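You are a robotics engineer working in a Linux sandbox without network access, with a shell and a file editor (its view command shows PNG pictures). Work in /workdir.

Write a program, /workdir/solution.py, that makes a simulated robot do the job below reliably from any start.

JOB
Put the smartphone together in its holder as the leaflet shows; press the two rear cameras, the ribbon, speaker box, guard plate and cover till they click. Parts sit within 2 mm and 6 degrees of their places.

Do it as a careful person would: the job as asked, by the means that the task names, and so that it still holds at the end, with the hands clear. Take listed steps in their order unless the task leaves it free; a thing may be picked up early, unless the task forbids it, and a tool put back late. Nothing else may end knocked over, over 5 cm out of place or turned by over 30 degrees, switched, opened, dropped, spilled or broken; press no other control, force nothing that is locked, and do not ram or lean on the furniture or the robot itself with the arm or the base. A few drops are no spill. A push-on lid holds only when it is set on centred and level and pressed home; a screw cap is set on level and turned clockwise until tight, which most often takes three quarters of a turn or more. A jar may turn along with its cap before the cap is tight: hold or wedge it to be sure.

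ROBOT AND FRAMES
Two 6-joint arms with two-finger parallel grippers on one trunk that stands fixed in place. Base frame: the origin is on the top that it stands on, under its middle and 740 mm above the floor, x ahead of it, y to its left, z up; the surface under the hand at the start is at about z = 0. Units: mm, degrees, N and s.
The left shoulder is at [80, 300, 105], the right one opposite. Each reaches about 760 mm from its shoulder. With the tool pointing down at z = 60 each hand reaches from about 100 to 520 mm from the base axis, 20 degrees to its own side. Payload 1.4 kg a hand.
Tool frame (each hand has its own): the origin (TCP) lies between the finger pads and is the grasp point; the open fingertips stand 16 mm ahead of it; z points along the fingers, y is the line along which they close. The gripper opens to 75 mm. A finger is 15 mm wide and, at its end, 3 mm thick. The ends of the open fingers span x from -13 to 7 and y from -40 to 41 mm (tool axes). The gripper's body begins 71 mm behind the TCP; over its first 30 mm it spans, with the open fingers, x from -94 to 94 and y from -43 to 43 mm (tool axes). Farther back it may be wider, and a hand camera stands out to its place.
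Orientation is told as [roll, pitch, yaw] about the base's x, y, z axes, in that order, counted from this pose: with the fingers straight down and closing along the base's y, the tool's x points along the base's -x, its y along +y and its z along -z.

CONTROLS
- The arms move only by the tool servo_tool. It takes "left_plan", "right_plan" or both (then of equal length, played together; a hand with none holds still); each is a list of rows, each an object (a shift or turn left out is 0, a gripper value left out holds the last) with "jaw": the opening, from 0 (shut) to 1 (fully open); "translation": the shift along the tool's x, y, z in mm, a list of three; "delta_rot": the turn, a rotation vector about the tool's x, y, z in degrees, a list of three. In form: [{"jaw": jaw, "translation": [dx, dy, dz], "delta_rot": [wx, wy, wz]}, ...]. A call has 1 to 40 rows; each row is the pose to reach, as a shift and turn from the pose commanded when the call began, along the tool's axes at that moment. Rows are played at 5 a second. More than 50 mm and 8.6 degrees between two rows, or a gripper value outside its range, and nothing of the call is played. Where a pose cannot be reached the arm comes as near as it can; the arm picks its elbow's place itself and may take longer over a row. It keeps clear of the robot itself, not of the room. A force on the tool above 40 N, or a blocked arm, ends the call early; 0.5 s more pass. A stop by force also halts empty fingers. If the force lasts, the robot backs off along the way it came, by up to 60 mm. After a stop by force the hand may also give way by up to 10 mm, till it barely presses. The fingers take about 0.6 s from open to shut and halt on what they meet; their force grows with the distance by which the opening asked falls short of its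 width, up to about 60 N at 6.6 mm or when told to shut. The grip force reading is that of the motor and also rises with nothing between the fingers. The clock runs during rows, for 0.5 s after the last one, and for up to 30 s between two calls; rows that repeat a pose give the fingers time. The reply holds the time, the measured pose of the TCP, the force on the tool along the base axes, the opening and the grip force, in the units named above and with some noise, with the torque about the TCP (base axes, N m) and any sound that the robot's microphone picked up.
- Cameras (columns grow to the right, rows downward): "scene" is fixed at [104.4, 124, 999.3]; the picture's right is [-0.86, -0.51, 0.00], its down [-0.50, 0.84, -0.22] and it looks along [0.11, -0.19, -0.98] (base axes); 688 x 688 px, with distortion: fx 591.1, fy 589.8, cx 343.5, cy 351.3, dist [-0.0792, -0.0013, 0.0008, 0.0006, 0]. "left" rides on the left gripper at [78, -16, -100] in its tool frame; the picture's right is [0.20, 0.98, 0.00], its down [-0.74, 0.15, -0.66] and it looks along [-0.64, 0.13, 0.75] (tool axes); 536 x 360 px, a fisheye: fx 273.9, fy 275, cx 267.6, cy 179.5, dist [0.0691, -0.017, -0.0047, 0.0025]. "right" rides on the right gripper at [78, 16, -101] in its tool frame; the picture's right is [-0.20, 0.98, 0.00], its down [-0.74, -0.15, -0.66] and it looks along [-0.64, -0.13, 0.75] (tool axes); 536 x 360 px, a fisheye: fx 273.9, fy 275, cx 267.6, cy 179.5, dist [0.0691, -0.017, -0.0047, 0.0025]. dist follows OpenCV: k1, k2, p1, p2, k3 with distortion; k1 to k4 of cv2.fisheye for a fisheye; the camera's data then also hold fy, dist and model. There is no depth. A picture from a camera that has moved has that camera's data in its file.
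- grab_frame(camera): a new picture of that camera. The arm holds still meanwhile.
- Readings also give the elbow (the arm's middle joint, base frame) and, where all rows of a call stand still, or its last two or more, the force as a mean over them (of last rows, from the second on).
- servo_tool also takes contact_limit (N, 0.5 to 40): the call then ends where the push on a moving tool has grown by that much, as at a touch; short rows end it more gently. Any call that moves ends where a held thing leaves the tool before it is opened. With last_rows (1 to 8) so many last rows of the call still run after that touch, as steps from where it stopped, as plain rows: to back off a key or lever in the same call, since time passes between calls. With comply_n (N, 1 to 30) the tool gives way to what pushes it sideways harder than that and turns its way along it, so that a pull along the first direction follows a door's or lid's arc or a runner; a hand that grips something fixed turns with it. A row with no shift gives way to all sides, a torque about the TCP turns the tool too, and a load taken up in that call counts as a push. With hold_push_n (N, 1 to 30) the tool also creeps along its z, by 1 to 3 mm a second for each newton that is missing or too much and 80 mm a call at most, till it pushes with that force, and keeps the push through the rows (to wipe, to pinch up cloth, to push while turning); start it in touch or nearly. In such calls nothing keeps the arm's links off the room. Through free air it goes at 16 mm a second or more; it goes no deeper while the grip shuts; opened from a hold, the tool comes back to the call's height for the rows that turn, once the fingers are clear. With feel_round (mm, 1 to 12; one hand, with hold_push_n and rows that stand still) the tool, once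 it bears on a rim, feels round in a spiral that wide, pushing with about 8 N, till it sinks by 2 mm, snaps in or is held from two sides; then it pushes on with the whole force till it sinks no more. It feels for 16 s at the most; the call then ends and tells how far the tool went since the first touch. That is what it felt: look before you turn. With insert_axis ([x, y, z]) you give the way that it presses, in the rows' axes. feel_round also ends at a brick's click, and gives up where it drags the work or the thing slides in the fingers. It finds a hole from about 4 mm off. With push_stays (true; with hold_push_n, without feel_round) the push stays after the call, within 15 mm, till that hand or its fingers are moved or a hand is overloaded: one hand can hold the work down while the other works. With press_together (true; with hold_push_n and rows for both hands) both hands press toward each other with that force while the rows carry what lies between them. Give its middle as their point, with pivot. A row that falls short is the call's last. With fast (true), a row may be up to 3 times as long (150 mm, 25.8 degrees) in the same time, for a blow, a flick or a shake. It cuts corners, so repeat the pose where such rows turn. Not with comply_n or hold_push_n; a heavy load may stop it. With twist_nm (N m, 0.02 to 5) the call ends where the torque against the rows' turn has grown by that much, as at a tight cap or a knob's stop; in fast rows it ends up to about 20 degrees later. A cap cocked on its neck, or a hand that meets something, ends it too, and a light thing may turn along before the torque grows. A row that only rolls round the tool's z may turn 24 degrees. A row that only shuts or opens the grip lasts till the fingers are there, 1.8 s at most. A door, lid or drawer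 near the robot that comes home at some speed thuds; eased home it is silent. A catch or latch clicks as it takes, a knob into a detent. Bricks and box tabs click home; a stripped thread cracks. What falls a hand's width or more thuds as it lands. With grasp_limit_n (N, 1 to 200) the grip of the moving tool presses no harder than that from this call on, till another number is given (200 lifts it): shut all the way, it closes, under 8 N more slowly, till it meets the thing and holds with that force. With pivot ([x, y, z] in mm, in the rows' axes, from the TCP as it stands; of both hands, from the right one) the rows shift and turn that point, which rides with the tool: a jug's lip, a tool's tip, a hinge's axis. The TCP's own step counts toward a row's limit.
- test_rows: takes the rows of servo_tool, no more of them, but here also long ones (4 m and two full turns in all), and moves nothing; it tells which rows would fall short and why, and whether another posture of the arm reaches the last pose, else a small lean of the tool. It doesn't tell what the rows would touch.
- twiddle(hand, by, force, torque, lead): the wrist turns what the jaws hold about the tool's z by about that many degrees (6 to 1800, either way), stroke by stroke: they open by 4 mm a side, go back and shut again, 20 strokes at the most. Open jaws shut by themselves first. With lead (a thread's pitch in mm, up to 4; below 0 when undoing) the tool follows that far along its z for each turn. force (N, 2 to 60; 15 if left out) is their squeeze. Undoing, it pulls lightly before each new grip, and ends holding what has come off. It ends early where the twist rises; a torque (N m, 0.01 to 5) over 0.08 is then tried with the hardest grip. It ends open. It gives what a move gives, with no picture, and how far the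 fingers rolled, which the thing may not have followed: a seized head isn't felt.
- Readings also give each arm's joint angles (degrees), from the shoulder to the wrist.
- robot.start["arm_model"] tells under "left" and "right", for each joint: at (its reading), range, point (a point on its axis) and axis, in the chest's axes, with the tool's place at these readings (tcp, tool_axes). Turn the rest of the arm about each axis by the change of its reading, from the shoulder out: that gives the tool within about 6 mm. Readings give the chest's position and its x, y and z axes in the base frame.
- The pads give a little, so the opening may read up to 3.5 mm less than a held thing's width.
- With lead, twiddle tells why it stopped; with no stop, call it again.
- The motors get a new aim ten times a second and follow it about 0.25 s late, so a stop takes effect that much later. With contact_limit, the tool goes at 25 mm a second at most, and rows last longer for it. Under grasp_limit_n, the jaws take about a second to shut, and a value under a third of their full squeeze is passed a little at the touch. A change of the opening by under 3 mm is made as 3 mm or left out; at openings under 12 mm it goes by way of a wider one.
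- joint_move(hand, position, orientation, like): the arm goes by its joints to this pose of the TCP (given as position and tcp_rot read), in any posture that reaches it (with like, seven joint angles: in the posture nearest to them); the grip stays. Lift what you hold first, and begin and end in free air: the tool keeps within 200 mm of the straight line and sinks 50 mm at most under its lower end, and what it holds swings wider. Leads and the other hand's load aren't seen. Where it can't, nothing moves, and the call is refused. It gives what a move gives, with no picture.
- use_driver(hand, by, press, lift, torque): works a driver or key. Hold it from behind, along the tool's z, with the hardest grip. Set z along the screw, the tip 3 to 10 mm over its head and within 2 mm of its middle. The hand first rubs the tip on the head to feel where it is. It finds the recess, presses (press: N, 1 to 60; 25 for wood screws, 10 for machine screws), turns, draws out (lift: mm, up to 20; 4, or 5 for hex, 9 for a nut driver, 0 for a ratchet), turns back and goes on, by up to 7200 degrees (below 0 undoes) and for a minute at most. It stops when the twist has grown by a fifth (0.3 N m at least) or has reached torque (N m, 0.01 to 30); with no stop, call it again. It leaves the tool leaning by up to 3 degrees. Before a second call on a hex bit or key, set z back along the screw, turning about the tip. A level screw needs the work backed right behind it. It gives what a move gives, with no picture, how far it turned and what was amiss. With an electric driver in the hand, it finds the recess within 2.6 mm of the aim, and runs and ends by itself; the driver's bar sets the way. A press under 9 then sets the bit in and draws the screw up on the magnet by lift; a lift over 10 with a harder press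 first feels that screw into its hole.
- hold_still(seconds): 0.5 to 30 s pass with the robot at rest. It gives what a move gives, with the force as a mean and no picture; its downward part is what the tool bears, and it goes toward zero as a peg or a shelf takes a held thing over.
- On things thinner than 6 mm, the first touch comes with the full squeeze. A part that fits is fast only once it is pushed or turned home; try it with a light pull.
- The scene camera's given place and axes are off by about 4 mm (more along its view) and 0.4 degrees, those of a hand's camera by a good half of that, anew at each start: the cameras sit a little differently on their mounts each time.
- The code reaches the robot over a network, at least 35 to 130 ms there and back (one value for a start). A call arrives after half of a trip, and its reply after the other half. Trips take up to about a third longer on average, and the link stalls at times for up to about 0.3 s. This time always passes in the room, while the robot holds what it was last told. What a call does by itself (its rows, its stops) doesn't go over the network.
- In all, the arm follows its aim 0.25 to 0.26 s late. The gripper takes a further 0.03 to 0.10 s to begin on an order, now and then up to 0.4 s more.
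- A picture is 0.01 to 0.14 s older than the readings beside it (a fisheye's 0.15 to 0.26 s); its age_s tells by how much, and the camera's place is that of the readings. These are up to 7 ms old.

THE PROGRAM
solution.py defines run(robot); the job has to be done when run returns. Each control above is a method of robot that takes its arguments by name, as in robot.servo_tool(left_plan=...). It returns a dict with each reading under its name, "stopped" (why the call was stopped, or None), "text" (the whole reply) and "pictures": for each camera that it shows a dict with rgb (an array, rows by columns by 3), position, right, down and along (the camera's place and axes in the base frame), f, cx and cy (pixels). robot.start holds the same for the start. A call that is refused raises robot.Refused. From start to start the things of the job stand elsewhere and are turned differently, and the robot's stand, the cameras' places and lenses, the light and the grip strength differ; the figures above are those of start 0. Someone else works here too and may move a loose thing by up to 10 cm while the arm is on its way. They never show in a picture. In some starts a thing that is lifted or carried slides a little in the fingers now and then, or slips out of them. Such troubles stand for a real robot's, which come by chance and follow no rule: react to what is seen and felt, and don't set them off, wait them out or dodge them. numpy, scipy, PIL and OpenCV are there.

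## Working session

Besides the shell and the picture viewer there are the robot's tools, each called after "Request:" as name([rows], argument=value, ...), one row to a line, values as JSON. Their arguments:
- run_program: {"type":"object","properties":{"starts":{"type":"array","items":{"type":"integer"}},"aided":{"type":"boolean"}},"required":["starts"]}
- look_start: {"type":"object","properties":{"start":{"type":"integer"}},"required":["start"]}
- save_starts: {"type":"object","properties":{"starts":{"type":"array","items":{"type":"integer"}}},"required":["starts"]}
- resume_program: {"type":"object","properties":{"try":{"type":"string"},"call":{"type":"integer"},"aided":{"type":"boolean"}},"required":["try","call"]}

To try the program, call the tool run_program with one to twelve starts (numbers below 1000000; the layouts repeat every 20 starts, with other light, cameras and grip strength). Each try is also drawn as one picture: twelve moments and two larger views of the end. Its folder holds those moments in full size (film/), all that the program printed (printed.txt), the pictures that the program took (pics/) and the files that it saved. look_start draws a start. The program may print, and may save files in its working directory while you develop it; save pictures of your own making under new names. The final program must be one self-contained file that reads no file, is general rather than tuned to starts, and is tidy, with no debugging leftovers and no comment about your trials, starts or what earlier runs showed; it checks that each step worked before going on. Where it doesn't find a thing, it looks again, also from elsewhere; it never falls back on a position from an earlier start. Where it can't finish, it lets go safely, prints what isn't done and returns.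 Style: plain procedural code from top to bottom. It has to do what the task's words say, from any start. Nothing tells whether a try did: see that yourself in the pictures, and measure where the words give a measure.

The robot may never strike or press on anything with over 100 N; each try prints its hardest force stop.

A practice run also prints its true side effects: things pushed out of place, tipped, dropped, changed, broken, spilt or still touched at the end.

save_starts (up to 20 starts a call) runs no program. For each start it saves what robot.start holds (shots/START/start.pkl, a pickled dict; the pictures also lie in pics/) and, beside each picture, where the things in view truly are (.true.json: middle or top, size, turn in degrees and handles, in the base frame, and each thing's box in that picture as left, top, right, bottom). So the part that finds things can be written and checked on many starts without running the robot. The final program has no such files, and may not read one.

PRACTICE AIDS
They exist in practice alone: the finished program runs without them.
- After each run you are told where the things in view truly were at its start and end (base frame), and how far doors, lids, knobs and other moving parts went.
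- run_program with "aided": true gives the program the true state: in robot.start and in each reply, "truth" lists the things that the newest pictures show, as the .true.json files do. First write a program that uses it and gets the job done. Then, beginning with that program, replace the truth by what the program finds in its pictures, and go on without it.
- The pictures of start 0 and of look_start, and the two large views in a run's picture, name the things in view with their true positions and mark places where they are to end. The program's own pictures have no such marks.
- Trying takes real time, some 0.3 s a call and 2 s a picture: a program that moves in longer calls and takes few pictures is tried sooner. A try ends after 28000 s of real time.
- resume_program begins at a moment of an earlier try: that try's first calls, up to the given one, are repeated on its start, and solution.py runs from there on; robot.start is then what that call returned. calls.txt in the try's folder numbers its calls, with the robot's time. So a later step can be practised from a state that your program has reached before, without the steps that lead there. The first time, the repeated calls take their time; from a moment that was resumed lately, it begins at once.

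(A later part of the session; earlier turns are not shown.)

View /tmp/v.png

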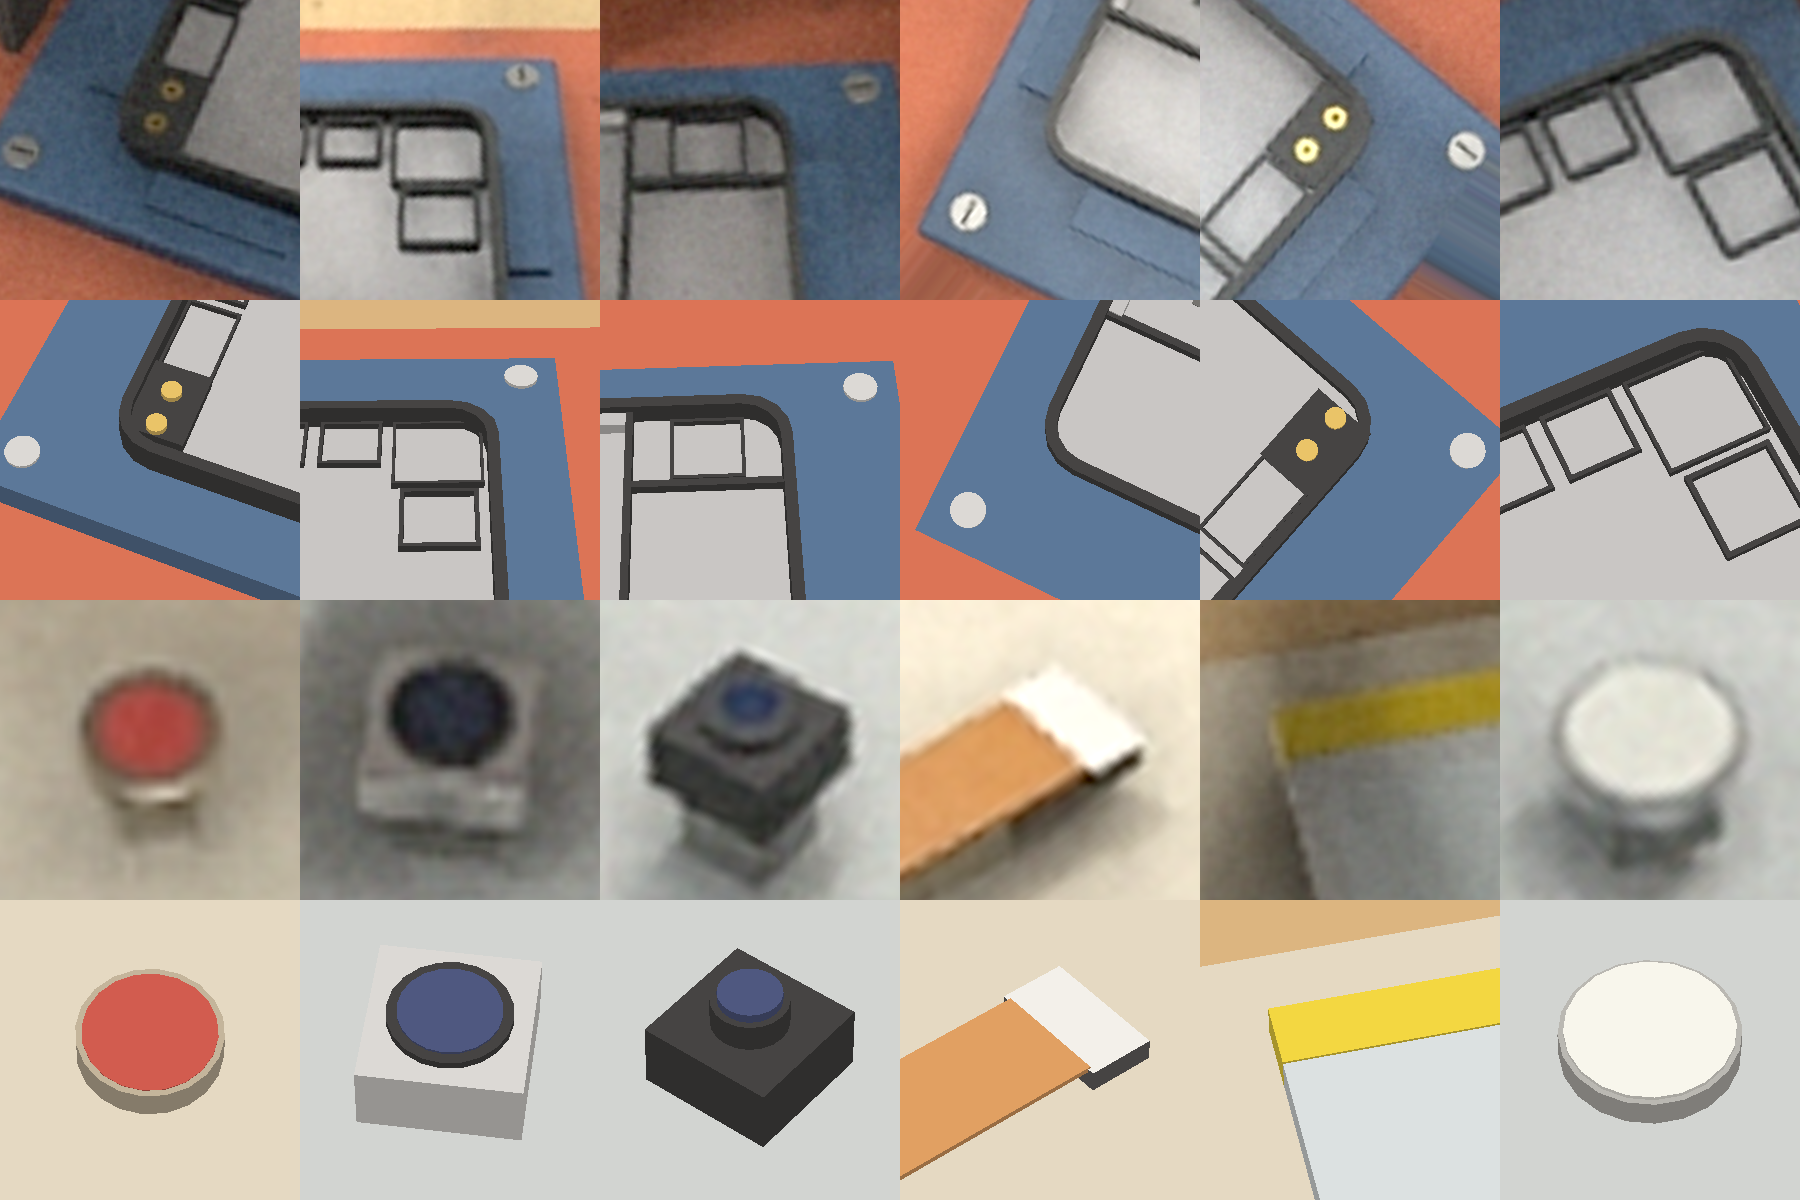

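```bash
cd /workdir; ls; wc -l src/* dev/*.py; cat src/10_geometry.py
```

```text
dev
pics
runs
shots
solution.py
src
start0
  121 src/10_geometry.py
   63 src/20_models.py
  173 src/30_vision.py
   70 dev/ba.py
   25 dev/cam.py
   21 dev/e1.py
   24 dev/e2.py
   29 dev/e3.py
   24 dev/e4.py
   23 dev/e5.py
   14 dev/kin.py
   24 dev/lib.py
   12 dev/mont.py
   28 dev/orth.py
   69 dev/sfm.py
   62 dev/xlib.py
   15 dev/zoom.py
  797 total
import cv2
import numpy as np
from scipy.ndimage import gaussian_filter1d
from scipy.spatial import ConvexHull
from scipy.spatial.transform import Rotation

# ---------------------------------------------------------------- poses


def pose(shift=(0, 0, 0), turn=(0, 0, 0)):
    """4 x 4 pose from a shift (mm) and a rotation vector (degrees)."""
    T = np.eye(4)
    T[:3, :3] = Rotation.from_rotvec(np.array(turn, float), degrees=True).as_matrix()
    T[:3, 3] = shift
    return T


def flat(x, y, z=0.0, yaw=0.0):
    return pose((x, y, z), (0, 0, yaw))


def inv(T):
    return np.linalg.inv(T)


def apply(T, points):
    return np.asarray(points, float) @ T[:3, :3].T + T[:3, 3]


def turn_of(T):
    return Rotation.from_matrix(T[:3, :3]).as_rotvec(degrees=True)


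def gap_to(A, B):
    """Shift and turn, along the outer axes, that take pose B to pose A."""
    return np.r_[A[:3, 3] - B[:3, 3], turn_of(A @ inv(B))]


def yaw_of(T):
    return np.degrees(np.arctan2(T[1, 0], T[0, 0]))


def tilt_of(T):
    return np.degrees(np.arccos(np.clip(T[2, 2], -1, 1)))


def wrap(angle, period=360):
    return (angle + period / 2) % period - period / 2


# ---------------------------------------------------------------- solid models


def solid(corners, colour, side=None, rims=()):
    """A convex solid: its planes, bounding ball, colours and the outlines worth tracking."""
    corners = np.array(corners, float)
    middle = (corners.min(0) + corners.max(0)) / 2
    return {'planes': np.unique(ConvexHull(corners).equations.round(6), axis=0), 'middle': middle,
            'radius': np.linalg.norm(corners - middle, axis=1).max(), 'rims': rims, 'top': np.array(colour, float),
            'side': np.array(colour, float) * 0.6 if side is None else np.array(side, float)}


def prism(outline, z0, z1, colour, side=None):
    foot, top = (np.c_[outline, np.full(len(outline), z)] for z in (z0, z1))
    return [solid(np.r_[foot, top], colour, side, (top, foot) if z1 - z0 > 0.7 else (top,))]


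def box(x0, x1, y0, y1, z0, z1, colour, side=None):
    return prism([(x0, y0), (x1, y0), (x1, y1), (x0, y1)], z0, z1, colour, side)


def block(width, depth, z0, z1, colour, side=None, x=0, y=0):
    return box(x - width / 2, x + width / 2, y - depth / 2, y + depth / 2, z0, z1, colour, side)


def disc(x, y, radius, z0, z1, colour, side=None):
    a = np.arange(20) * np.pi / 10
    return prism(np.c_[x + radius * np.cos(a), y + radius * np.sin(a)], z0, z1, colour, side)


def rounded(width, depth, radius):
    a = np.radians([90 * k + b for k in range(4) for b in (0, 22.5, 45, 67.5, 90)])
    signs = np.repeat([(1, 1), (-1, 1), (-1, -1), (1, -1)], 5, axis=0)
    return signs * (width / 2 - radius, depth / 2 - radius) + radius * np.c_[np.cos(a), np.sin(a)]


def clipped(width, depth, cut, corner):
    """A rectangle with one corner (0 to 3, counter-clockwise from -x, -y) cut off."""
    points = np.roll([(-1, -1), (1, -1), (1, 1), (-1, 1)], -corner, axis=0) * (width / 2, depth / 2)
    ends = [points[0] + cut * np.sign(points[k] - points[0]) for k in (3, 1)]
    return np.r_[ends, points[1:]]


def ring(outer, inner, z0, z1, colour):
    n = len(outer)
    return [s for k in range(n) for s in prism([outer[k], outer[(k + 1) % n], inner[(k + 1) % n], inner[k]], z0, z1, colour)]


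def pocket(x, y, width, depth, wall, z0, z1, colour):
    signs = np.array([(-1, -1), (1, -1), (1, 1), (-1, 1)])
    inner = signs * (width / 2, depth / 2) + (x, y)
    return ring(inner + signs * wall, inner, z0, z1, colour)


def model(solids, spacing):
    """Solids together with points, about `spacing` apart, along their outlines."""
    points, tangents, edge = [], [], []
    for k, s in enumerate(solids):
        for level, rim in enumerate(s['rims']):
            for j, (a, b) in enumerate(zip(rim, np.roll(rim, -1, axis=0))):
                length = np.linalg.norm(b - a)
                if length < 1.7 and len(rim) < 10:
                    continue
                n = max(1, int((length - 1) / spacing))
                for t in (np.arange(n) + 1) / (n + 1):
                    points.append(a + (b - a) * t)
                    tangents.append((b - a) / length)
                    edge.append((k, level, j, t))
    return {'solids': solids, 'points': np.array(points), 'tangents': np.array(tangents), 'edge': np.array(edge)}
```

```bash
cd /workdir; cat src/20_models.py; echo ------; cat /tmp/fitted.py
```

```text
# ---------------------------------------------------------------- the things of the job
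# All in mm. Stations have their origin on the table, parts under their middle; x runs from the phone's top to its
# bottom end.

WOOD, RED, BLUE, GREY, BLACK = (175, 135, 85), (175, 75, 50), (55, 78, 108), (155, 152, 150), (38, 37, 36)
STEEL, GOLD, COPPER, SLATE, TEAL = (175, 172, 168), (190, 150, 65), (185, 125, 90), (92, 94, 96), (45, 125, 135)
TAPE = (75, 73, 70)
GREEN, NAVY, LENS, PALE, CREAM = (45, 110, 65), (45, 95, 125), (45, 52, 85), (165, 167, 163), (185, 172, 148)
FLOOR = 11.3

HOLDER = model(
    block(224.0, 150.0, 0, 0.8, RED) + block(180.0, 86.0, 1, 9.0, BLUE)
    + [s for x in (-1, 1) for y in (-1, 1) for s in disc(84.0 * x, 37.0 * y, 3.0, 9, 9.4, STEEL)]
    + prism(rounded(143, 65, 9), 9, FLOOR, GREY)
    + ring(rounded(144, 66, 9.0), rounded(140.8, 62.8, 7.4), 9, 15, BLACK)
    + [s for y in (-1, 1) for s in block(54.0, 10.0, 11, FLOOR + 1 / 10, TAPE, x=9.5, y=14.0 * y)]
    + box(-27.0, -25.4, -32, 32, 11, 13.5, BLACK) + box(44.4, 46.0, -32, 32, 11, 13.5, BLACK)
    + box(-26, 45, 28.6, 32, 11, 13.0, GREY) + box(-26, 45, -32, -28.6, 11, 13.0, GREY)
    + box(45, 71, 16.7, 18.0, 11, 13.0, BLACK) + box(-71, -59.2, -29, -15.2, 11, 13.5, BLACK)
    + [s for y in (-20.0, -27.0) for s in disc(-64.7, y, 1.8, 13, 13.7, GOLD)]
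    + pocket(-62.2, 23.2, 13.8, 13.8, 0.8, 11, 12.5, BLACK) + pocket(-47.7, 23.2, 10.8, 10.8, 0.8, 11, 12.5, BLACK)
    + pocket(-64.8, 8.6, 8.8, 8.8, 0.8, 11, 12.5, BLACK) + pocket(-64.8, -6.8, 8.8, 14.8, 0.8, 11, 12.5, BLACK)
    + pocket(57.8, 24.5, 10.8, 10.8, 0.8, 11, 12.5, BLACK), 3)

SHAPES = {
    'coin motor': model(disc(0, 0, 5.0, 0, 3.0, (150, 135, 110)) + disc(0, 0, 3.5, 2, 3.1, (165, 55, 45)), 1),
    'selfie camera': model(block(8.0, 8.0, 0, 2.7, BLACK) + block(7.6, 7.6, 2, 3.0, GOLD), 1),
    'ear speaker': model(block(8.0, 14.0, 0, 2.8, BLACK) + block(5.8, 11.4, 2, 3.0, (115, 115, 118)), 1),
    'socket board': model(
        prism(clipped(23.0, 46.6, 2.6, 1), 0, 0.9, GREEN)
        + box(-11.3, -4.2, 4.5, 12.3, 0, 2.5, BLACK) + box(4.3, 11.3, 3.5, 11.7, 0, 3.3, STEEL)
        + block(5.0, 11.0, 0, 1.8, BLACK, x=-7.1, y=-12.5) + block(1.6, 9.4, 1, 1.9, GOLD, x=-7.1, y=-12.5), 2),
    'motherboard': model(
        block(31.4, 45.0, 0, 0.9, NAVY, y=-8.1) + box(2.6, 15.7, 14, 30.6, 0, 0.9, NAVY)
        + box(-15.2, 15.0, -10.7, 4.3, 0, 2.4, STEEL) + box(4.5, 13.5, 17.2, 28.5, 0, 2.4, STEEL)
        + box(-13.6, 2.2, -27.8, -12.7, 0, 2.4, COPPER)
        + block(5.0, 11.0, 0, 1.8, BLACK, x=9.3, y=-19.8) + block(1.6, 9.4, 1, 1.9, GOLD, x=9.3, y=-19.8), 2),
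    'small camera': model(block(10.0, 10.0, 0, 4.5, BLACK) + disc(0, 0, 3.3, 4, 6.5, BLACK) + disc(0, 0, 2.1, 6, 6.6, LENS), 1),
    'large camera': model(block(12.6, 12.6, 0, 5.5, STEEL) + disc(0, 0, 5.0, 5, 7.5, BLACK) + disc(0, 0, 3.8, 7, 7.6, LENS), 1),
    'pouch battery': model(
        block(68.6, 55.6, 0, 3.8, (175, 180, 180)) + box(-34.4, -26.8, -27.9, 27.9, 0, 3.9, (200, 170, 35))
        + box(-33.6, -28.8, 12.5, 21.3, 3, 4.1, BLACK), 3),
    'link ribbon': model(
        block(80, 10.0, 2, 2.4, (180, 115, 60)) + [s for x in (-1, 1) for s in block(5.6, 11.0, 0, 3.0, (200, 197, 190), BLACK, x=42.1 * x)], 2),
    'guard plate': model(
        prism(clipped(31.6, 45.2, 4.4, 0), 0, 1.2, SLATE)
        + box(-11.0, 12.4, -18.0, -4.6, 1, 1.3, COPPER) + pocket(4.0, 8.4, 14.0, 14.0, 1.1, 1, 2.2, BLACK), 2),
    'speaker box': model(
        prism(clipped(23.0, 42.6, 4.2, 2), 0, 2.0, (48, 47, 45))
        + box(-6.6, 7.6, 1.8, 16.9, 1, 2.2, STEEL) + [s for x in (-1, 1) for s in disc(7.0 * x, -16.8, 1.9, 1, 2.2, GOLD)], 2),
    'finger reader': model(disc(0, 0, 6.4, 0, 2.4, (140, 138, 132)) + disc(0, 0, 5.9, 2, 2.6, (205, 203, 192)), 1),
}
ON_REST = {
    'coin motor': ('large rest', 52.0, 70.0, 11), 'socket board': ('large rest', -42.0, -15.5, 11),
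    'pouch battery': ('large rest', -32.0, 70.0, 11), 'link ribbon': ('large rest', 0.0, -85.0, 9),
    'speaker box': ('large rest', 38.0, -15.0, 11), 'selfie camera': ('small rest', 0.0, -15.0, 11),
    'ear speaker': ('small rest', -55.0, -15.0, 11), 'motherboard': ('small rest', -42.5, 71.3, 11),
    'small camera': ('small rest', 35.0, -80.0, 11), 'large camera': ('small rest', -40.0, -80.0, 11),
    'guard plate': ('small rest', 38.0, 68.0, 11), 'finger reader': ('small rest', 55.0, -15.0, 11),
}
STATIONS = {'holder': HOLDER, 'small rest': model(block(170, 230, 0, 3.0, PALE), 5), 'large rest': model(block(170, 230, 0, 3.0, CREAM), 5)}


------
# ---------------------------------------------------------------- the things of the job
# All in mm. Stations have their origin on the table, parts under their middle; x runs from the phone's top to its
# bottom end.

WOOD, RED, BLUE, GREY, BLACK = (175, 135, 85), (175, 75, 50), (55, 78, 108), (155, 152, 150), (38, 37, 36)
STEEL, GOLD, COPPER, SLATE, TEAL = (175, 172, 168), (190, 150, 65), (185, 125, 90), (92, 94, 96), (45, 125, 135)
TAPE = (75, 73, 70)
GREEN, NAVY, LENS, PALE, CREAM = (45, 110, 65), (45, 95, 125), (45, 52, 85), (165, 167, 163), (185, 172, 148)
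FLOOR = 10.75

HOLDER = model(
    block(219.70, 149.77, 0, 1.32, RED) + block(183.20, 89.39, 1, 8.15, BLUE)
    + [s for x in (-1, 1) for y in (-1, 1) for s in disc(84.88 * x, 37.98 * y, 3.01, 9, 9.62, STEEL)]
    + prism(rounded(143, 65, 9), 9, FLOOR, GREY)
    + ring(rounded(144, 66, 8.05), rounded(140.14, 62.11, 6.37), 9, 15, BLACK)
    + [s for y in (-1, 1) for s in block(54.99, 9.97, 11, FLOOR + 1 / 10, TAPE, x=9.44, y=13.98 * y)]
    + box(-26.96, -25.76, -32, 32, 11, 13.54, BLACK) + box(44.45, 45.68, -32, 32, 11, 13.47, BLACK)
    + box(-26, 45, 28.60, 32, 11, 13.40, GREY) + box(-26, 45, -32, -28.64, 11, 13.91, GREY)
    + box(45, 71, 16.55, 17.81, 11, 12.89, BLACK) + box(-71, -59.61, -29, -14.61, 11, 13.20, BLACK)
    + [s for y in (-20.06, -27.06) for s in disc(-65.06, y, 1.79, 13, 14.34, GOLD)]
    + pocket(-62.33, 22.96, 13.70, 13.94, 0.49, 11, 12.25, BLACK) + pocket(-47.60, 23.16, 10.93, 11.05, 0.73, 11, 12.23, BLACK)
    + pocket(-64.83, 8.47, 8.85, 9.11, 0.64, 11, 12.16, BLACK) + pocket(-64.82, -6.90, 8.93, 15.00, 0.55, 11, 12.14, BLACK)
    + pocket(57.96, 24.37, 11.15, 10.64, 0.61, 11, 12.17, BLACK), 3)

SHAPES = {
    'coin motor': model(disc(0, 0, 4.97, 0, 2.34, (150, 135, 110)) + disc(0, 0, 4.55, 2, 2.39, (165, 55, 45)), 1),
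    'selfie camera': model(block(8.06, 8.00, 0, 2.15, BLACK) + block(7.85, 7.91, 2, 2.53, GOLD), 1),
    'ear speaker': model(block(7.80, 13.72, 0, 2.23, BLACK) + block(6.24, 11.59, 2, 2.78, (115, 115, 118)), 1),
    'socket board': model(
        prism(clipped(23.64, 47.08, 3.13, 1), 0, 0.37, GREEN)
        + box(-11.33, -4.01, 4.36, 12.51, 0, 2.17, BLACK) + box(4.46, 12.32, 3.06, 11.36, 0, 2.60, STEEL)
        + block(4.46, 10.28, 0, 1.68, BLACK, x=-7.10, y=-13.00) + block(1.24, 9.40, 1, 1.81, GOLD, x=-7.08, y=-12.50), 2),
    'motherboard': model(
        block(31.76, 46.01, 0, 0.24, NAVY, y=-7.74) + box(2.73, 15.77, 14, 30.94, 0, 0.16, NAVY)
        + box(-15.35, 15.47, -10.85, 4.25, 0, 2.22, STEEL) + box(4.75, 13.91, 17.13, 28.44, 0, 2.05, STEEL)
        + box(-13.90, 2.19, -28.04, -12.52, 0, 2.18, COPPER)
        + block(4.31, 10.50, 0, 1.79, BLACK, x=9.31, y=-20.14) + block(1.32, 9.40, 1, 1.83, GOLD, x=9.30, y=-19.80), 2),
    'small camera': model(block(9.94, 9.88, 0, 4.77, BLACK) + disc(0, 0, 2.68, 4, 6.81, BLACK) + disc(0, 0, 2.20, 6, 7.47, LENS), 1),
    'large camera': model(block(13.23, 13.18, 0, 6.26, STEEL) + disc(0, 0, 5.08, 5, 6.96, BLACK) + disc(0, 0, 4.22, 7, 7.20, LENS), 1),
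    'pouch battery': model(
        block(68.66, 55.76, 0, 3.63, (175, 180, 180)) + box(-34.40, -26.80, -27.90, 27.90, 0, 3.90, (200, 170, 35))
        + box(-33.78, -28.92, 12.71, 21.19, 3, 4.14, BLACK), 3),
    'link ribbon': model(
        block(80, 10.12, 2, 1.56, (180, 115, 60)) + [s for x in (-1, 1) for s in block(5.85, 11.36, 0, 1.88, (200, 197, 190), BLACK, x=42.68 * x)], 2),
    'guard plate': model(
        prism(clipped(31.92, 45.83, 4.36, 0), 0, 0.72, SLATE)
        + box(-11.11, 12.14, -18.18, -4.95, 1, 1.26, COPPER) + pocket(4.03, 8.00, 14.27, 14.24, 0.78, 1, 2.25, BLACK), 2),
    'speaker box': model(
        prism(clipped(23.54, 42.82, 4.50, 2), 0, 1.42, (48, 47, 45))
        + box(-6.64, 7.55, 1.88, 17.07, 1, 2.07, STEEL) + [s for x in (-1, 1) for s in disc(7.03 * x, -17.10, 1.57, 1, 2.08, GOLD)], 2),
    'finger reader': model(disc(0, 0, 6.14, 0, 2.05, (140, 138, 132)) + disc(0, 0, 5.77, 2, 2.34, (205, 203, 192)), 1),
}
ON_REST = {
    'coin motor': ('large rest', 52.30, 70.40, 11), 'socket board': ('large rest', -42.11, -15.30, 11),
    'pouch battery': ('large rest', -31.89, 70.13, 11), 'link ribbon': ('large rest', 0.02, -85.15, 9),
    'speaker box': ('large rest', 38.28, -14.87, 11), 'selfie camera': ('small rest', 0.14, -14.94, 11),
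    'ear speaker': ('small rest', -55.15, -14.89, 11), 'motherboard': ('small rest', -42.34, 71.28, 11),
    'small camera': ('small rest', 35.26, -80.12, 11), 'large camera': ('small rest', -40.00, -80.19, 11),
    'guard plate': ('small rest', 38.20, 68.40, 11), 'finger reader': ('small rest', 55.28, -15.03, 11),
}
STATIONS = {'holder': HOLDER, 'small rest': model(block(170, 230, 0, 3.06, PALE), 5), 'large rest': model(block(170, 230, 0, 2.96, CREAM), 5)}
```

```bash
cd /workdir; cat src/30_vision.py; echo -----; cat dev/lib.py; echo -----; cat dev/xlib.py
```

```text
# ---------------------------------------------------------------- cameras


def project(lens, X):
    """Pixels of points given in the camera's axes."""
    d = lens['dist']
    r = np.hypot(X[..., 0], X[..., 1]) + 1e-9
    if lens['model'] == 'fisheye':
        a = np.arctan2(r, X[..., 2])
        s = a * (1 + a * a * (d[0] + a * a * (d[1] + a * a * (d[2] + a * a * d[3])))) / r
        x, y = X[..., 0] * s, X[..., 1] * s
    else:
        z = np.maximum(X[..., 2], r * 0.7)
        x, y = X[..., 0] / z, X[..., 1] / z
        q = x * x + y * y
        s = 1 + q * (d[0] + q * (d[1] + q * d[4]))
        x, y = x * s + 2 * d[2] * x * y + d[3] * (q + 2 * x * x), y * s + d[2] * (q + 2 * y * y) + 2 * d[3] * x * y
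    return np.stack([lens['f'] * x + lens['cx'], lens['fy'] * y + lens['cy']], -1)


def rays_of(lens, pixels):
    """Unit rays through the pixels of a hand camera."""
    d = lens['dist']
    x, y = (pixels[..., 0] - lens['cx']) / lens['f'], (pixels[..., 1] - lens['cy']) / lens['fy']
    r = np.hypot(x, y) + 1e-9
    a = r
    for _ in range(5):
        a = r / (1 + a * a * (d[0] + a * a * (d[1] + a * a * (d[2] + a * a * d[3]))))
    return np.stack([x / r * np.sin(a), y / r * np.sin(a), np.cos(a)], -1)


def camera_pose(picture):
    T = np.eye(4)
    T[:3, :3] = Rotation.from_matrix(np.array([picture['right'], picture['down'], picture['along']]).T).as_matrix()
    T[:3, 3] = picture['position']
    return T


def sample(image, pixels):
    pixels = pixels.astype(np.float32)
    return cv2.remap(image, pixels[..., 0], pixels[..., 1], cv2.INTER_CUBIC, borderMode=cv2.BORDER_REPLICATE)


def cast(rays, bodies):
    """Colour, distance and body number met by each ray. Bodies are (model, pose in the camera's axes)."""
    shape = rays.shape[:-1]
    rays = rays.reshape(-1, 3)
    colour = np.tile(np.array(WOOD, float), (len(rays), 1))
    depth, owner = np.full(len(rays), np.inf), np.full(len(rays), -1)
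    for number, (body, T) in enumerate(bodies):
        eye, local = inv(T)[:3, 3], rays @ T[:3, :3]
        for s in body['solids']:
            away = s['middle'] - eye
            clear = away @ away - s['radius'] ** 2
            near = np.flatnonzero(local @ away > np.sqrt(clear)) if clear > 0 else np.arange(len(rays))
            if not len(near):
                continue
            normals = s['planes'][:, :3]
            slope = normals @ local[near].T + 1e-12
            t = -(normals @ eye + s['planes'][:, 3])[:, None] / slope
            entries = np.where(slope < 0, t, -np.inf)
            enter, leave = entries.max(0), np.where(slope > 0, t, np.inf).min(0)
            hit = (enter < leave) & (enter > 0) & (enter < depth[near])
            on_top = normals[entries[:, hit].argmax(0), 2] > 0.9
            depth[near[hit]], owner[near[hit]] = enter[hit], number
            colour[near[hit]] = np.where(on_top[:, None], s['top'], s['side'])
    return colour.reshape(shape + (3,)), depth.reshape(shape), owner.reshape(shape)


# ---------------------------------------------------------------- fitting models to edges


def edge_scores(view, bodies, movers, reach, blur=0.8):
    """How well the picture matches the models across each visible edge point of the bodies `movers`, for
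    shifts of up to `reach` pixels."""
    lens = view['lens']
    X = np.concatenate([apply(bodies[k][1], bodies[k][0]['points']) for k in movers])
    along = np.concatenate([bodies[k][0]['tangents'] @ bodies[k][1][:3, :3].T for k in movers])
    source = np.concatenate([[(k, j) for j in range(len(bodies[k][0]['points']))] for k in movers])
    at = project(lens, X)
    height, width = view['image'].shape[:2]
    keep = np.flatnonzero((at > 4).all(1) & (at < (width - 5, height - 5)).all(1))
    keep = keep[view['free'][at[keep, 1].astype(int), at[keep, 0].astype(int)] > 0]
    distance = np.linalg.norm(X[keep], axis=1)
    keep = keep[cast(X[keep] / distance[:, None], bodies)[1] > distance - 0.05]
    if len(keep) < 3:
        return None
    X, at, source = X[keep], at[keep], source[keep]
    along = project(lens, X + 0.1 * along[keep]) - at
    along /= np.linalg.norm(along, axis=1, keepdims=True) + 1e-9
    across = along[:, ::-1] * (1, -1)
    step = blur / 2
    half = np.arange(-8.5, 9) * step
    colours = cast(rays_of(lens, at[:, None] + half[:, None] * across[:, None]), bodies)[0]
    own = np.linalg.norm(colours[:, 9] - colours[:, 8], axis=1)
    expected = np.diff(gaussian_filter1d(colours, 2.2, axis=1, mode='nearest'), axis=1)
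    window = np.exp(-0.5 * (np.arange(-8, 9) / 4.0) ** 2)[:, None]
    n = int(np.ceil(reach / step))
    line = at[:, None] + (np.arange(-8.5 - n, 9 + n) * step)[:, None] * across[:, None]
    seen = sum(sample(view['image'], line + k * blur * along[:, None]) for k in (-1, 0, 1)) / 3
    seen = np.diff(gaussian_filter1d(seen, 2 * np.sqrt(max(0.1, 1 - (0.8 / blur) ** 2)), axis=1, mode='nearest'), axis=1)
    seen = np.lib.stride_tricks.sliding_window_view(seen, 17, axis=1)
    strength = np.sqrt((window * expected ** 2).sum((1, 2))) + 1e-6
    match = np.einsum('nsck,nkc->ns', seen, window * expected) / strength[:, None]
    energy = np.einsum('nsck,k->ns', seen ** 2, window[:, 0])
    good = (own > 20) & (strength > 6)
    if good.sum() < 3:
        return None
    return {'X': X[good], 'at': at[good], 'across': across[good], 'source': source[good], 'step': step,
            'match': match[good], 'score': (match / np.sqrt(energy + 30))[good]}


def pixel_shifts(view, edges, T):
    """Pixels by which each edge point moves across its edge per mm and degree of pose T, in T's own axes."""
    columns = []
    for unit in np.eye(6) * 0.01:
        moved = apply(T @ pose(unit[:3], unit[3:]) @ inv(T), edges['X'])
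        columns.append(((project(view['lens'], moved) - edges['at']) * edges['across']).sum(1) / 0.01)
    return np.array(columns).T


def nearest_peaks(edges, guess, radius):
    """Shift, in pixels, and score of the best match within `radius` of each guess."""
    match, step = edges['match'], edges['step']
    shifts = (np.arange(match.shape[1]) - match.shape[1] // 2) * step
    peak = np.zeros(match.shape, bool)
    peak[:, 1:-1] = (match[:, 1:-1] >= match[:, :-2]) & (match[:, 1:-1] > match[:, 2:])
    merit = np.where(peak & (edges['score'] > 0.45), edges['score'], 0) * np.maximum(0, 1 - ((shifts - guess[:, None]) / radius) ** 2)
    k, rows = np.clip(merit.argmax(1), 1, len(shifts) - 2), np.arange(len(match))
    a, b, c = (match[rows, k + j] for j in (-1, 0, 1))
    fine = np.clip(0.5 * (a - c) / np.minimum(a - 2 * b + c, -1e-6), -1, 1)
    return shifts[k] + fine * step, np.where(merit[rows, k] > 0, edges['score'][rows, k], 0)


def fit(view, bodies, movers, spread, reach=3.0, pivot=None):
    """Move the bodies `movers`, as one, until their edges lie on the picture's.

    `spread` is the doubt about their pose (3 x mm, 3 x degrees) in the axes of `pivot`, or of the first mover.
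    Returns all bodies anew and the share of the edge points that were confirmed."""
    bodies = list(bodies)
    T = bodies[movers[0]][1] if pivot is None else pivot
    spread, total, share = np.maximum(spread, 1e-3), np.zeros(6), 0.0
    passes = [r for r in (reach, reach / 3) if r > 3.5] + [3.0, 1.6]
    for r in passes:
        edges = edge_scores(view, bodies, movers, r + 1, max(0.8, r / 10))
        if edges is None:
            return bodies, 0.0
        J = pixel_shifts(view, edges, T)
        change, rows, last = np.zeros(6), np.arange(len(J)), edges['score'].shape[1] - 1
        if r == reach and r > 3.5:
            rng = np.random.default_rng(0)
            scale = np.minimum(spread, r / 2 / (np.sqrt((J ** 2).mean(0)) + 1e-6))
            best = change[None]
            for shrink in (1, 0.5, 0.25, 0.12):
                tries = np.r_[best, best[rng.integers(len(best), size=1500)] + rng.normal(size=(1500, 6)) * scale * shrink]
                k = np.clip(np.rint(tries @ J.T / edges['step']).astype(int) + last // 2, 0, last)
                merit = (np.maximum(edges['score'], 0) ** 2)[rows, k].mean(1) - 0.004 * ((tries / spread) ** 2).sum(1)
                best = tries[np.argsort(-merit)[:12]]
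            change = best[0]
        for radius in np.geomspace(min(r, 4.0), max(1.0, min(r, 4.0) / 2.5), 5):
            shift, score = nearest_peaks(edges, J @ change, radius * 1.3)
            miss = shift - J @ change
            weight = score ** 3 / (1 + (miss / (radius / 3)) ** 2) / 0.4 ** 2
            normal = J.T @ (weight[:, None] * J) + np.diag(spread ** -2.0)
            change = np.linalg.solve(normal, J.T @ (weight * shift) - total / spread ** 2)
        share = np.mean((score > 0.6) & (abs(miss) < 0.7))
        motion = T @ pose(change[:3], change[3:]) @ inv(T)
        T, total = motion @ T, total + change
        for k in movers:
            bodies[k] = (bodies[k][0], motion @ bodies[k][1])
    return bodies, share


-----
import glob,pickle,sys,time
for _f in sorted(glob.glob('/workdir/src/[0-9]*.py')): exec(compile(open(_f).read(),_f,'exec'))
np.set_printoptions(suppress=True,linewidth=200,precision=2)
def save(o,f='/tmp/v.png'): cv2.imwrite(f,np.clip(o,0,255).astype(np.uint8)[...,::-1])
def render(view,bodies):
    h,w=view['image'].shape[:2]; uv=np.stack(np.meshgrid(np.arange(w),np.arange(h)),-1).astype(float)
    return cast(rays_of(view['lens'],uv),bodies)[0]
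def zoom_pixels(view,P,half,n=300,up=None):
    """pixels of a virtual pinhole zoom on camera-frame point P"""
    z=np.array(P,float); z=z/np.linalg.norm(z); up=np.array([0,1,0.]) if up is None else up; x=np.cross(z,up); x/=np.linalg.norm(x); y=np.cross(z,x)
    hw,hh=(half,half) if np.isscalar(half) else half
    u,v=np.meshgrid(np.linspace(-hw,hw,int(n*hw/hh)),np.linspace(-hh,hh,n))
    return project(view['lens'],np.array(P)+u[...,None]*x+v[...,None]*y)
def gam(o,gain=1.2): return np.clip(255*(np.maximum(o,0)*gain/255.)**0.75,0,255).astype(np.uint8)
def pair(view,bodies,P,half,n=300,up=None):
    uv=zoom_pixels(view,P,half,n,up); return gam(sample(view['image'],uv)),gam(cast(rays_of(view['lens'],uv),bodies)[0])
def overlay(view,bodies,P,half,n=300,up=None,gain=1.2):
    uv=zoom_pixels(view,P,half,n,up); a=gam(sample(view['image'],uv),gain); c=cast(rays_of(view['lens'],uv),bodies)[0]
    e=(abs(np.diff(c,axis=0,append=c[-1:])).sum(2)+abs(np.diff(c,axis=1,append=c[:,-1:])).sum(2))>12
    a[e]=(a[e]*0.4+np.array([0,255,0])*0.6); return a
def tile(ims,cols):
    h=max(i.shape[0] for i in ims); w=max(i.shape[1] for i in ims); W=np.zeros((h*((len(ims)+cols-1)//cols),w*cols,3),np.uint8)
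    for k,i in enumerate(ims): W[h*(k//cols):h*(k//cols)+i.shape[0],w*(k%cols):w*(k%cols)+i.shape[1]]=i
    return W
-----
import numpy as np, time, os, pickle
from scipy.spatial.transform import Rotation as Rot
np.set_printoptions(suppress=True,linewidth=200)
R0=np.diag([-1.,1,-1])
def rpy(r): return Rot.from_euler('xyz',r,degrees=True).as_matrix()@R0
def mk(p,R):
    T=np.eye(4); T[:3,:3]=R; T[:3,3]=p; return T
def meas(rep,h): return mk(rep[h+'_position'], rpy(rep[h+'_tcp_rot']))
CMD={}; LAST={}; LOG=[]; ARM={}
ACT=[0,1,3,4,5,6]
def fk(h,q):
    m=ARM[h]; chest=np.array([0,0,105.])
    T=np.eye(4); J=[]
    for i,k in enumerate(ACT):
        a=np.array(m['axis'][k]); p=np.array(m['point'][k])+chest; a=a/np.linalg.norm(a)
        J.append((T[:3,:3]@a,T[:3,:3]@p+T[:3,3]))
        R=Rot.from_rotvec(a*np.radians(q[i]-m['at'][k])).as_matrix()
        T=T@mk(p-R@p,R)
    T=T@mk(np.array(m['tcp'])+chest,Rot.from_matrix(np.array(m['tool_axes']).T).as_matrix())
    return T,np.array([np.r_[np.cross(a,T[:3,3]-p)*np.pi/180,a] for a,p in J]).T
def diff(A,B): return np.r_[A[:3,3]-B[:3,3],Rot.from_matrix(A[:3,:3]@B[:3,:3].T).as_rotvec(degrees=True)]
def ik(h,T,q):
    q=np.array(q,float)
    for _ in range(40):
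        A,J=fk(h,q); e=diff(T,A)
        if abs(e).max()<1e-3: break
        d=np.linalg.solve(J.T@J+1e-4*np.eye(6),J.T@e); q+=d*min(1,15/abs(d).max())
    rg=np.array(ARM[h]['range'])[ACT]
    ok=abs(e).max()<0.01 and (q>rg[:,0]+2).all() and (q<rg[:,1]-2).all()
    return q,ok
def qm(rep,h): return np.array(rep[h+'_joint angles'])[ACT]
def init(robot):
    LAST['r']=robot.start; ARM.update(robot.start['arm_model'])
    for h in ('left','right'): CMD[h]=meas(robot.start,h)
def log(tag,rep,h):
    LAST['r']=rep
    T=meas(rep,h); e=diff(T,CMD[h]); q=ik(h,T,qm(rep,h))[0]; qc=ik(h,CMD[h],q)[0]
    extra=[k for k in rep if 'sound' in k or 'heard' in k]
    print(tag,h[0],'t',rep['time_s'],'pos',T[:3,3],'err',e.round(1),'dq',(q-qc).round(2),'F',rep[h+'_contact_force'],'gap',rep[h+'_finger_gap'],rep[h+'_finger_force'],rep['stopped'] or '',[rep[k] for k in extra] or '')
def row(A,B,jaw=None):
    D=np.linalg.inv(A)@B
    r={'translation':[float(x) for x in D[:3,3]],'delta_rot':[float(x) for x in Rot.from_matrix(D[:3,:3]).as_rotvec(degrees=True)]}
    if jaw is not None: r['jaw']=float(jaw)
    return r
def play(robot,h,Ts,jaw=None,tag='',**kw):
    rep=robot.servo_tool(**{h+'_plan':[row(CMD[h],T,jaw) for T in Ts]},**kw)
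    CMD[h]=Ts[-1]; log(tag,rep,h); return rep
def line(A,B,step=30):
    e=diff(B,A); n=int(max(1,np.ceil(np.linalg.norm(e[:3])/step),np.ceil(np.linalg.norm(e[3:])/7)))
    return [mk(A[:3,3]+e[:3]*k/n,Rot.from_rotvec(e[3:]*k/n,degrees=True).as_matrix()@A[:3,:3]) for k in range(1,n+1)]
def goto(robot,h,p,R,jaw=None,step=30,hold=1,tag='',**kw):
    B=mk(p,R); Ts=line(CMD[h],B,step); q=qm(LAST['r'],h)
    for T in Ts:
        q,ok=ik(h,T,q)
        if not ok: print('UNREACHABLE',p,q.round(0)); return None
    return play(robot,h,Ts+[B]*hold,jaw,tag,**kw)
def snap(robot,c,tag=''):
    rep=robot.grab_frame(camera=c)
    LOG.append(dict(tag=tag,cam=c,pic=rep['pictures'][c],truth=rep.get('truth'),rep={k:v for k,v in LAST['r'].items() if k not in('pictures','truth')},cmd=dict(CMD)))
    return rep
def dump():
    pickle.dump(LOG,open('log.pkl','wb'))
```

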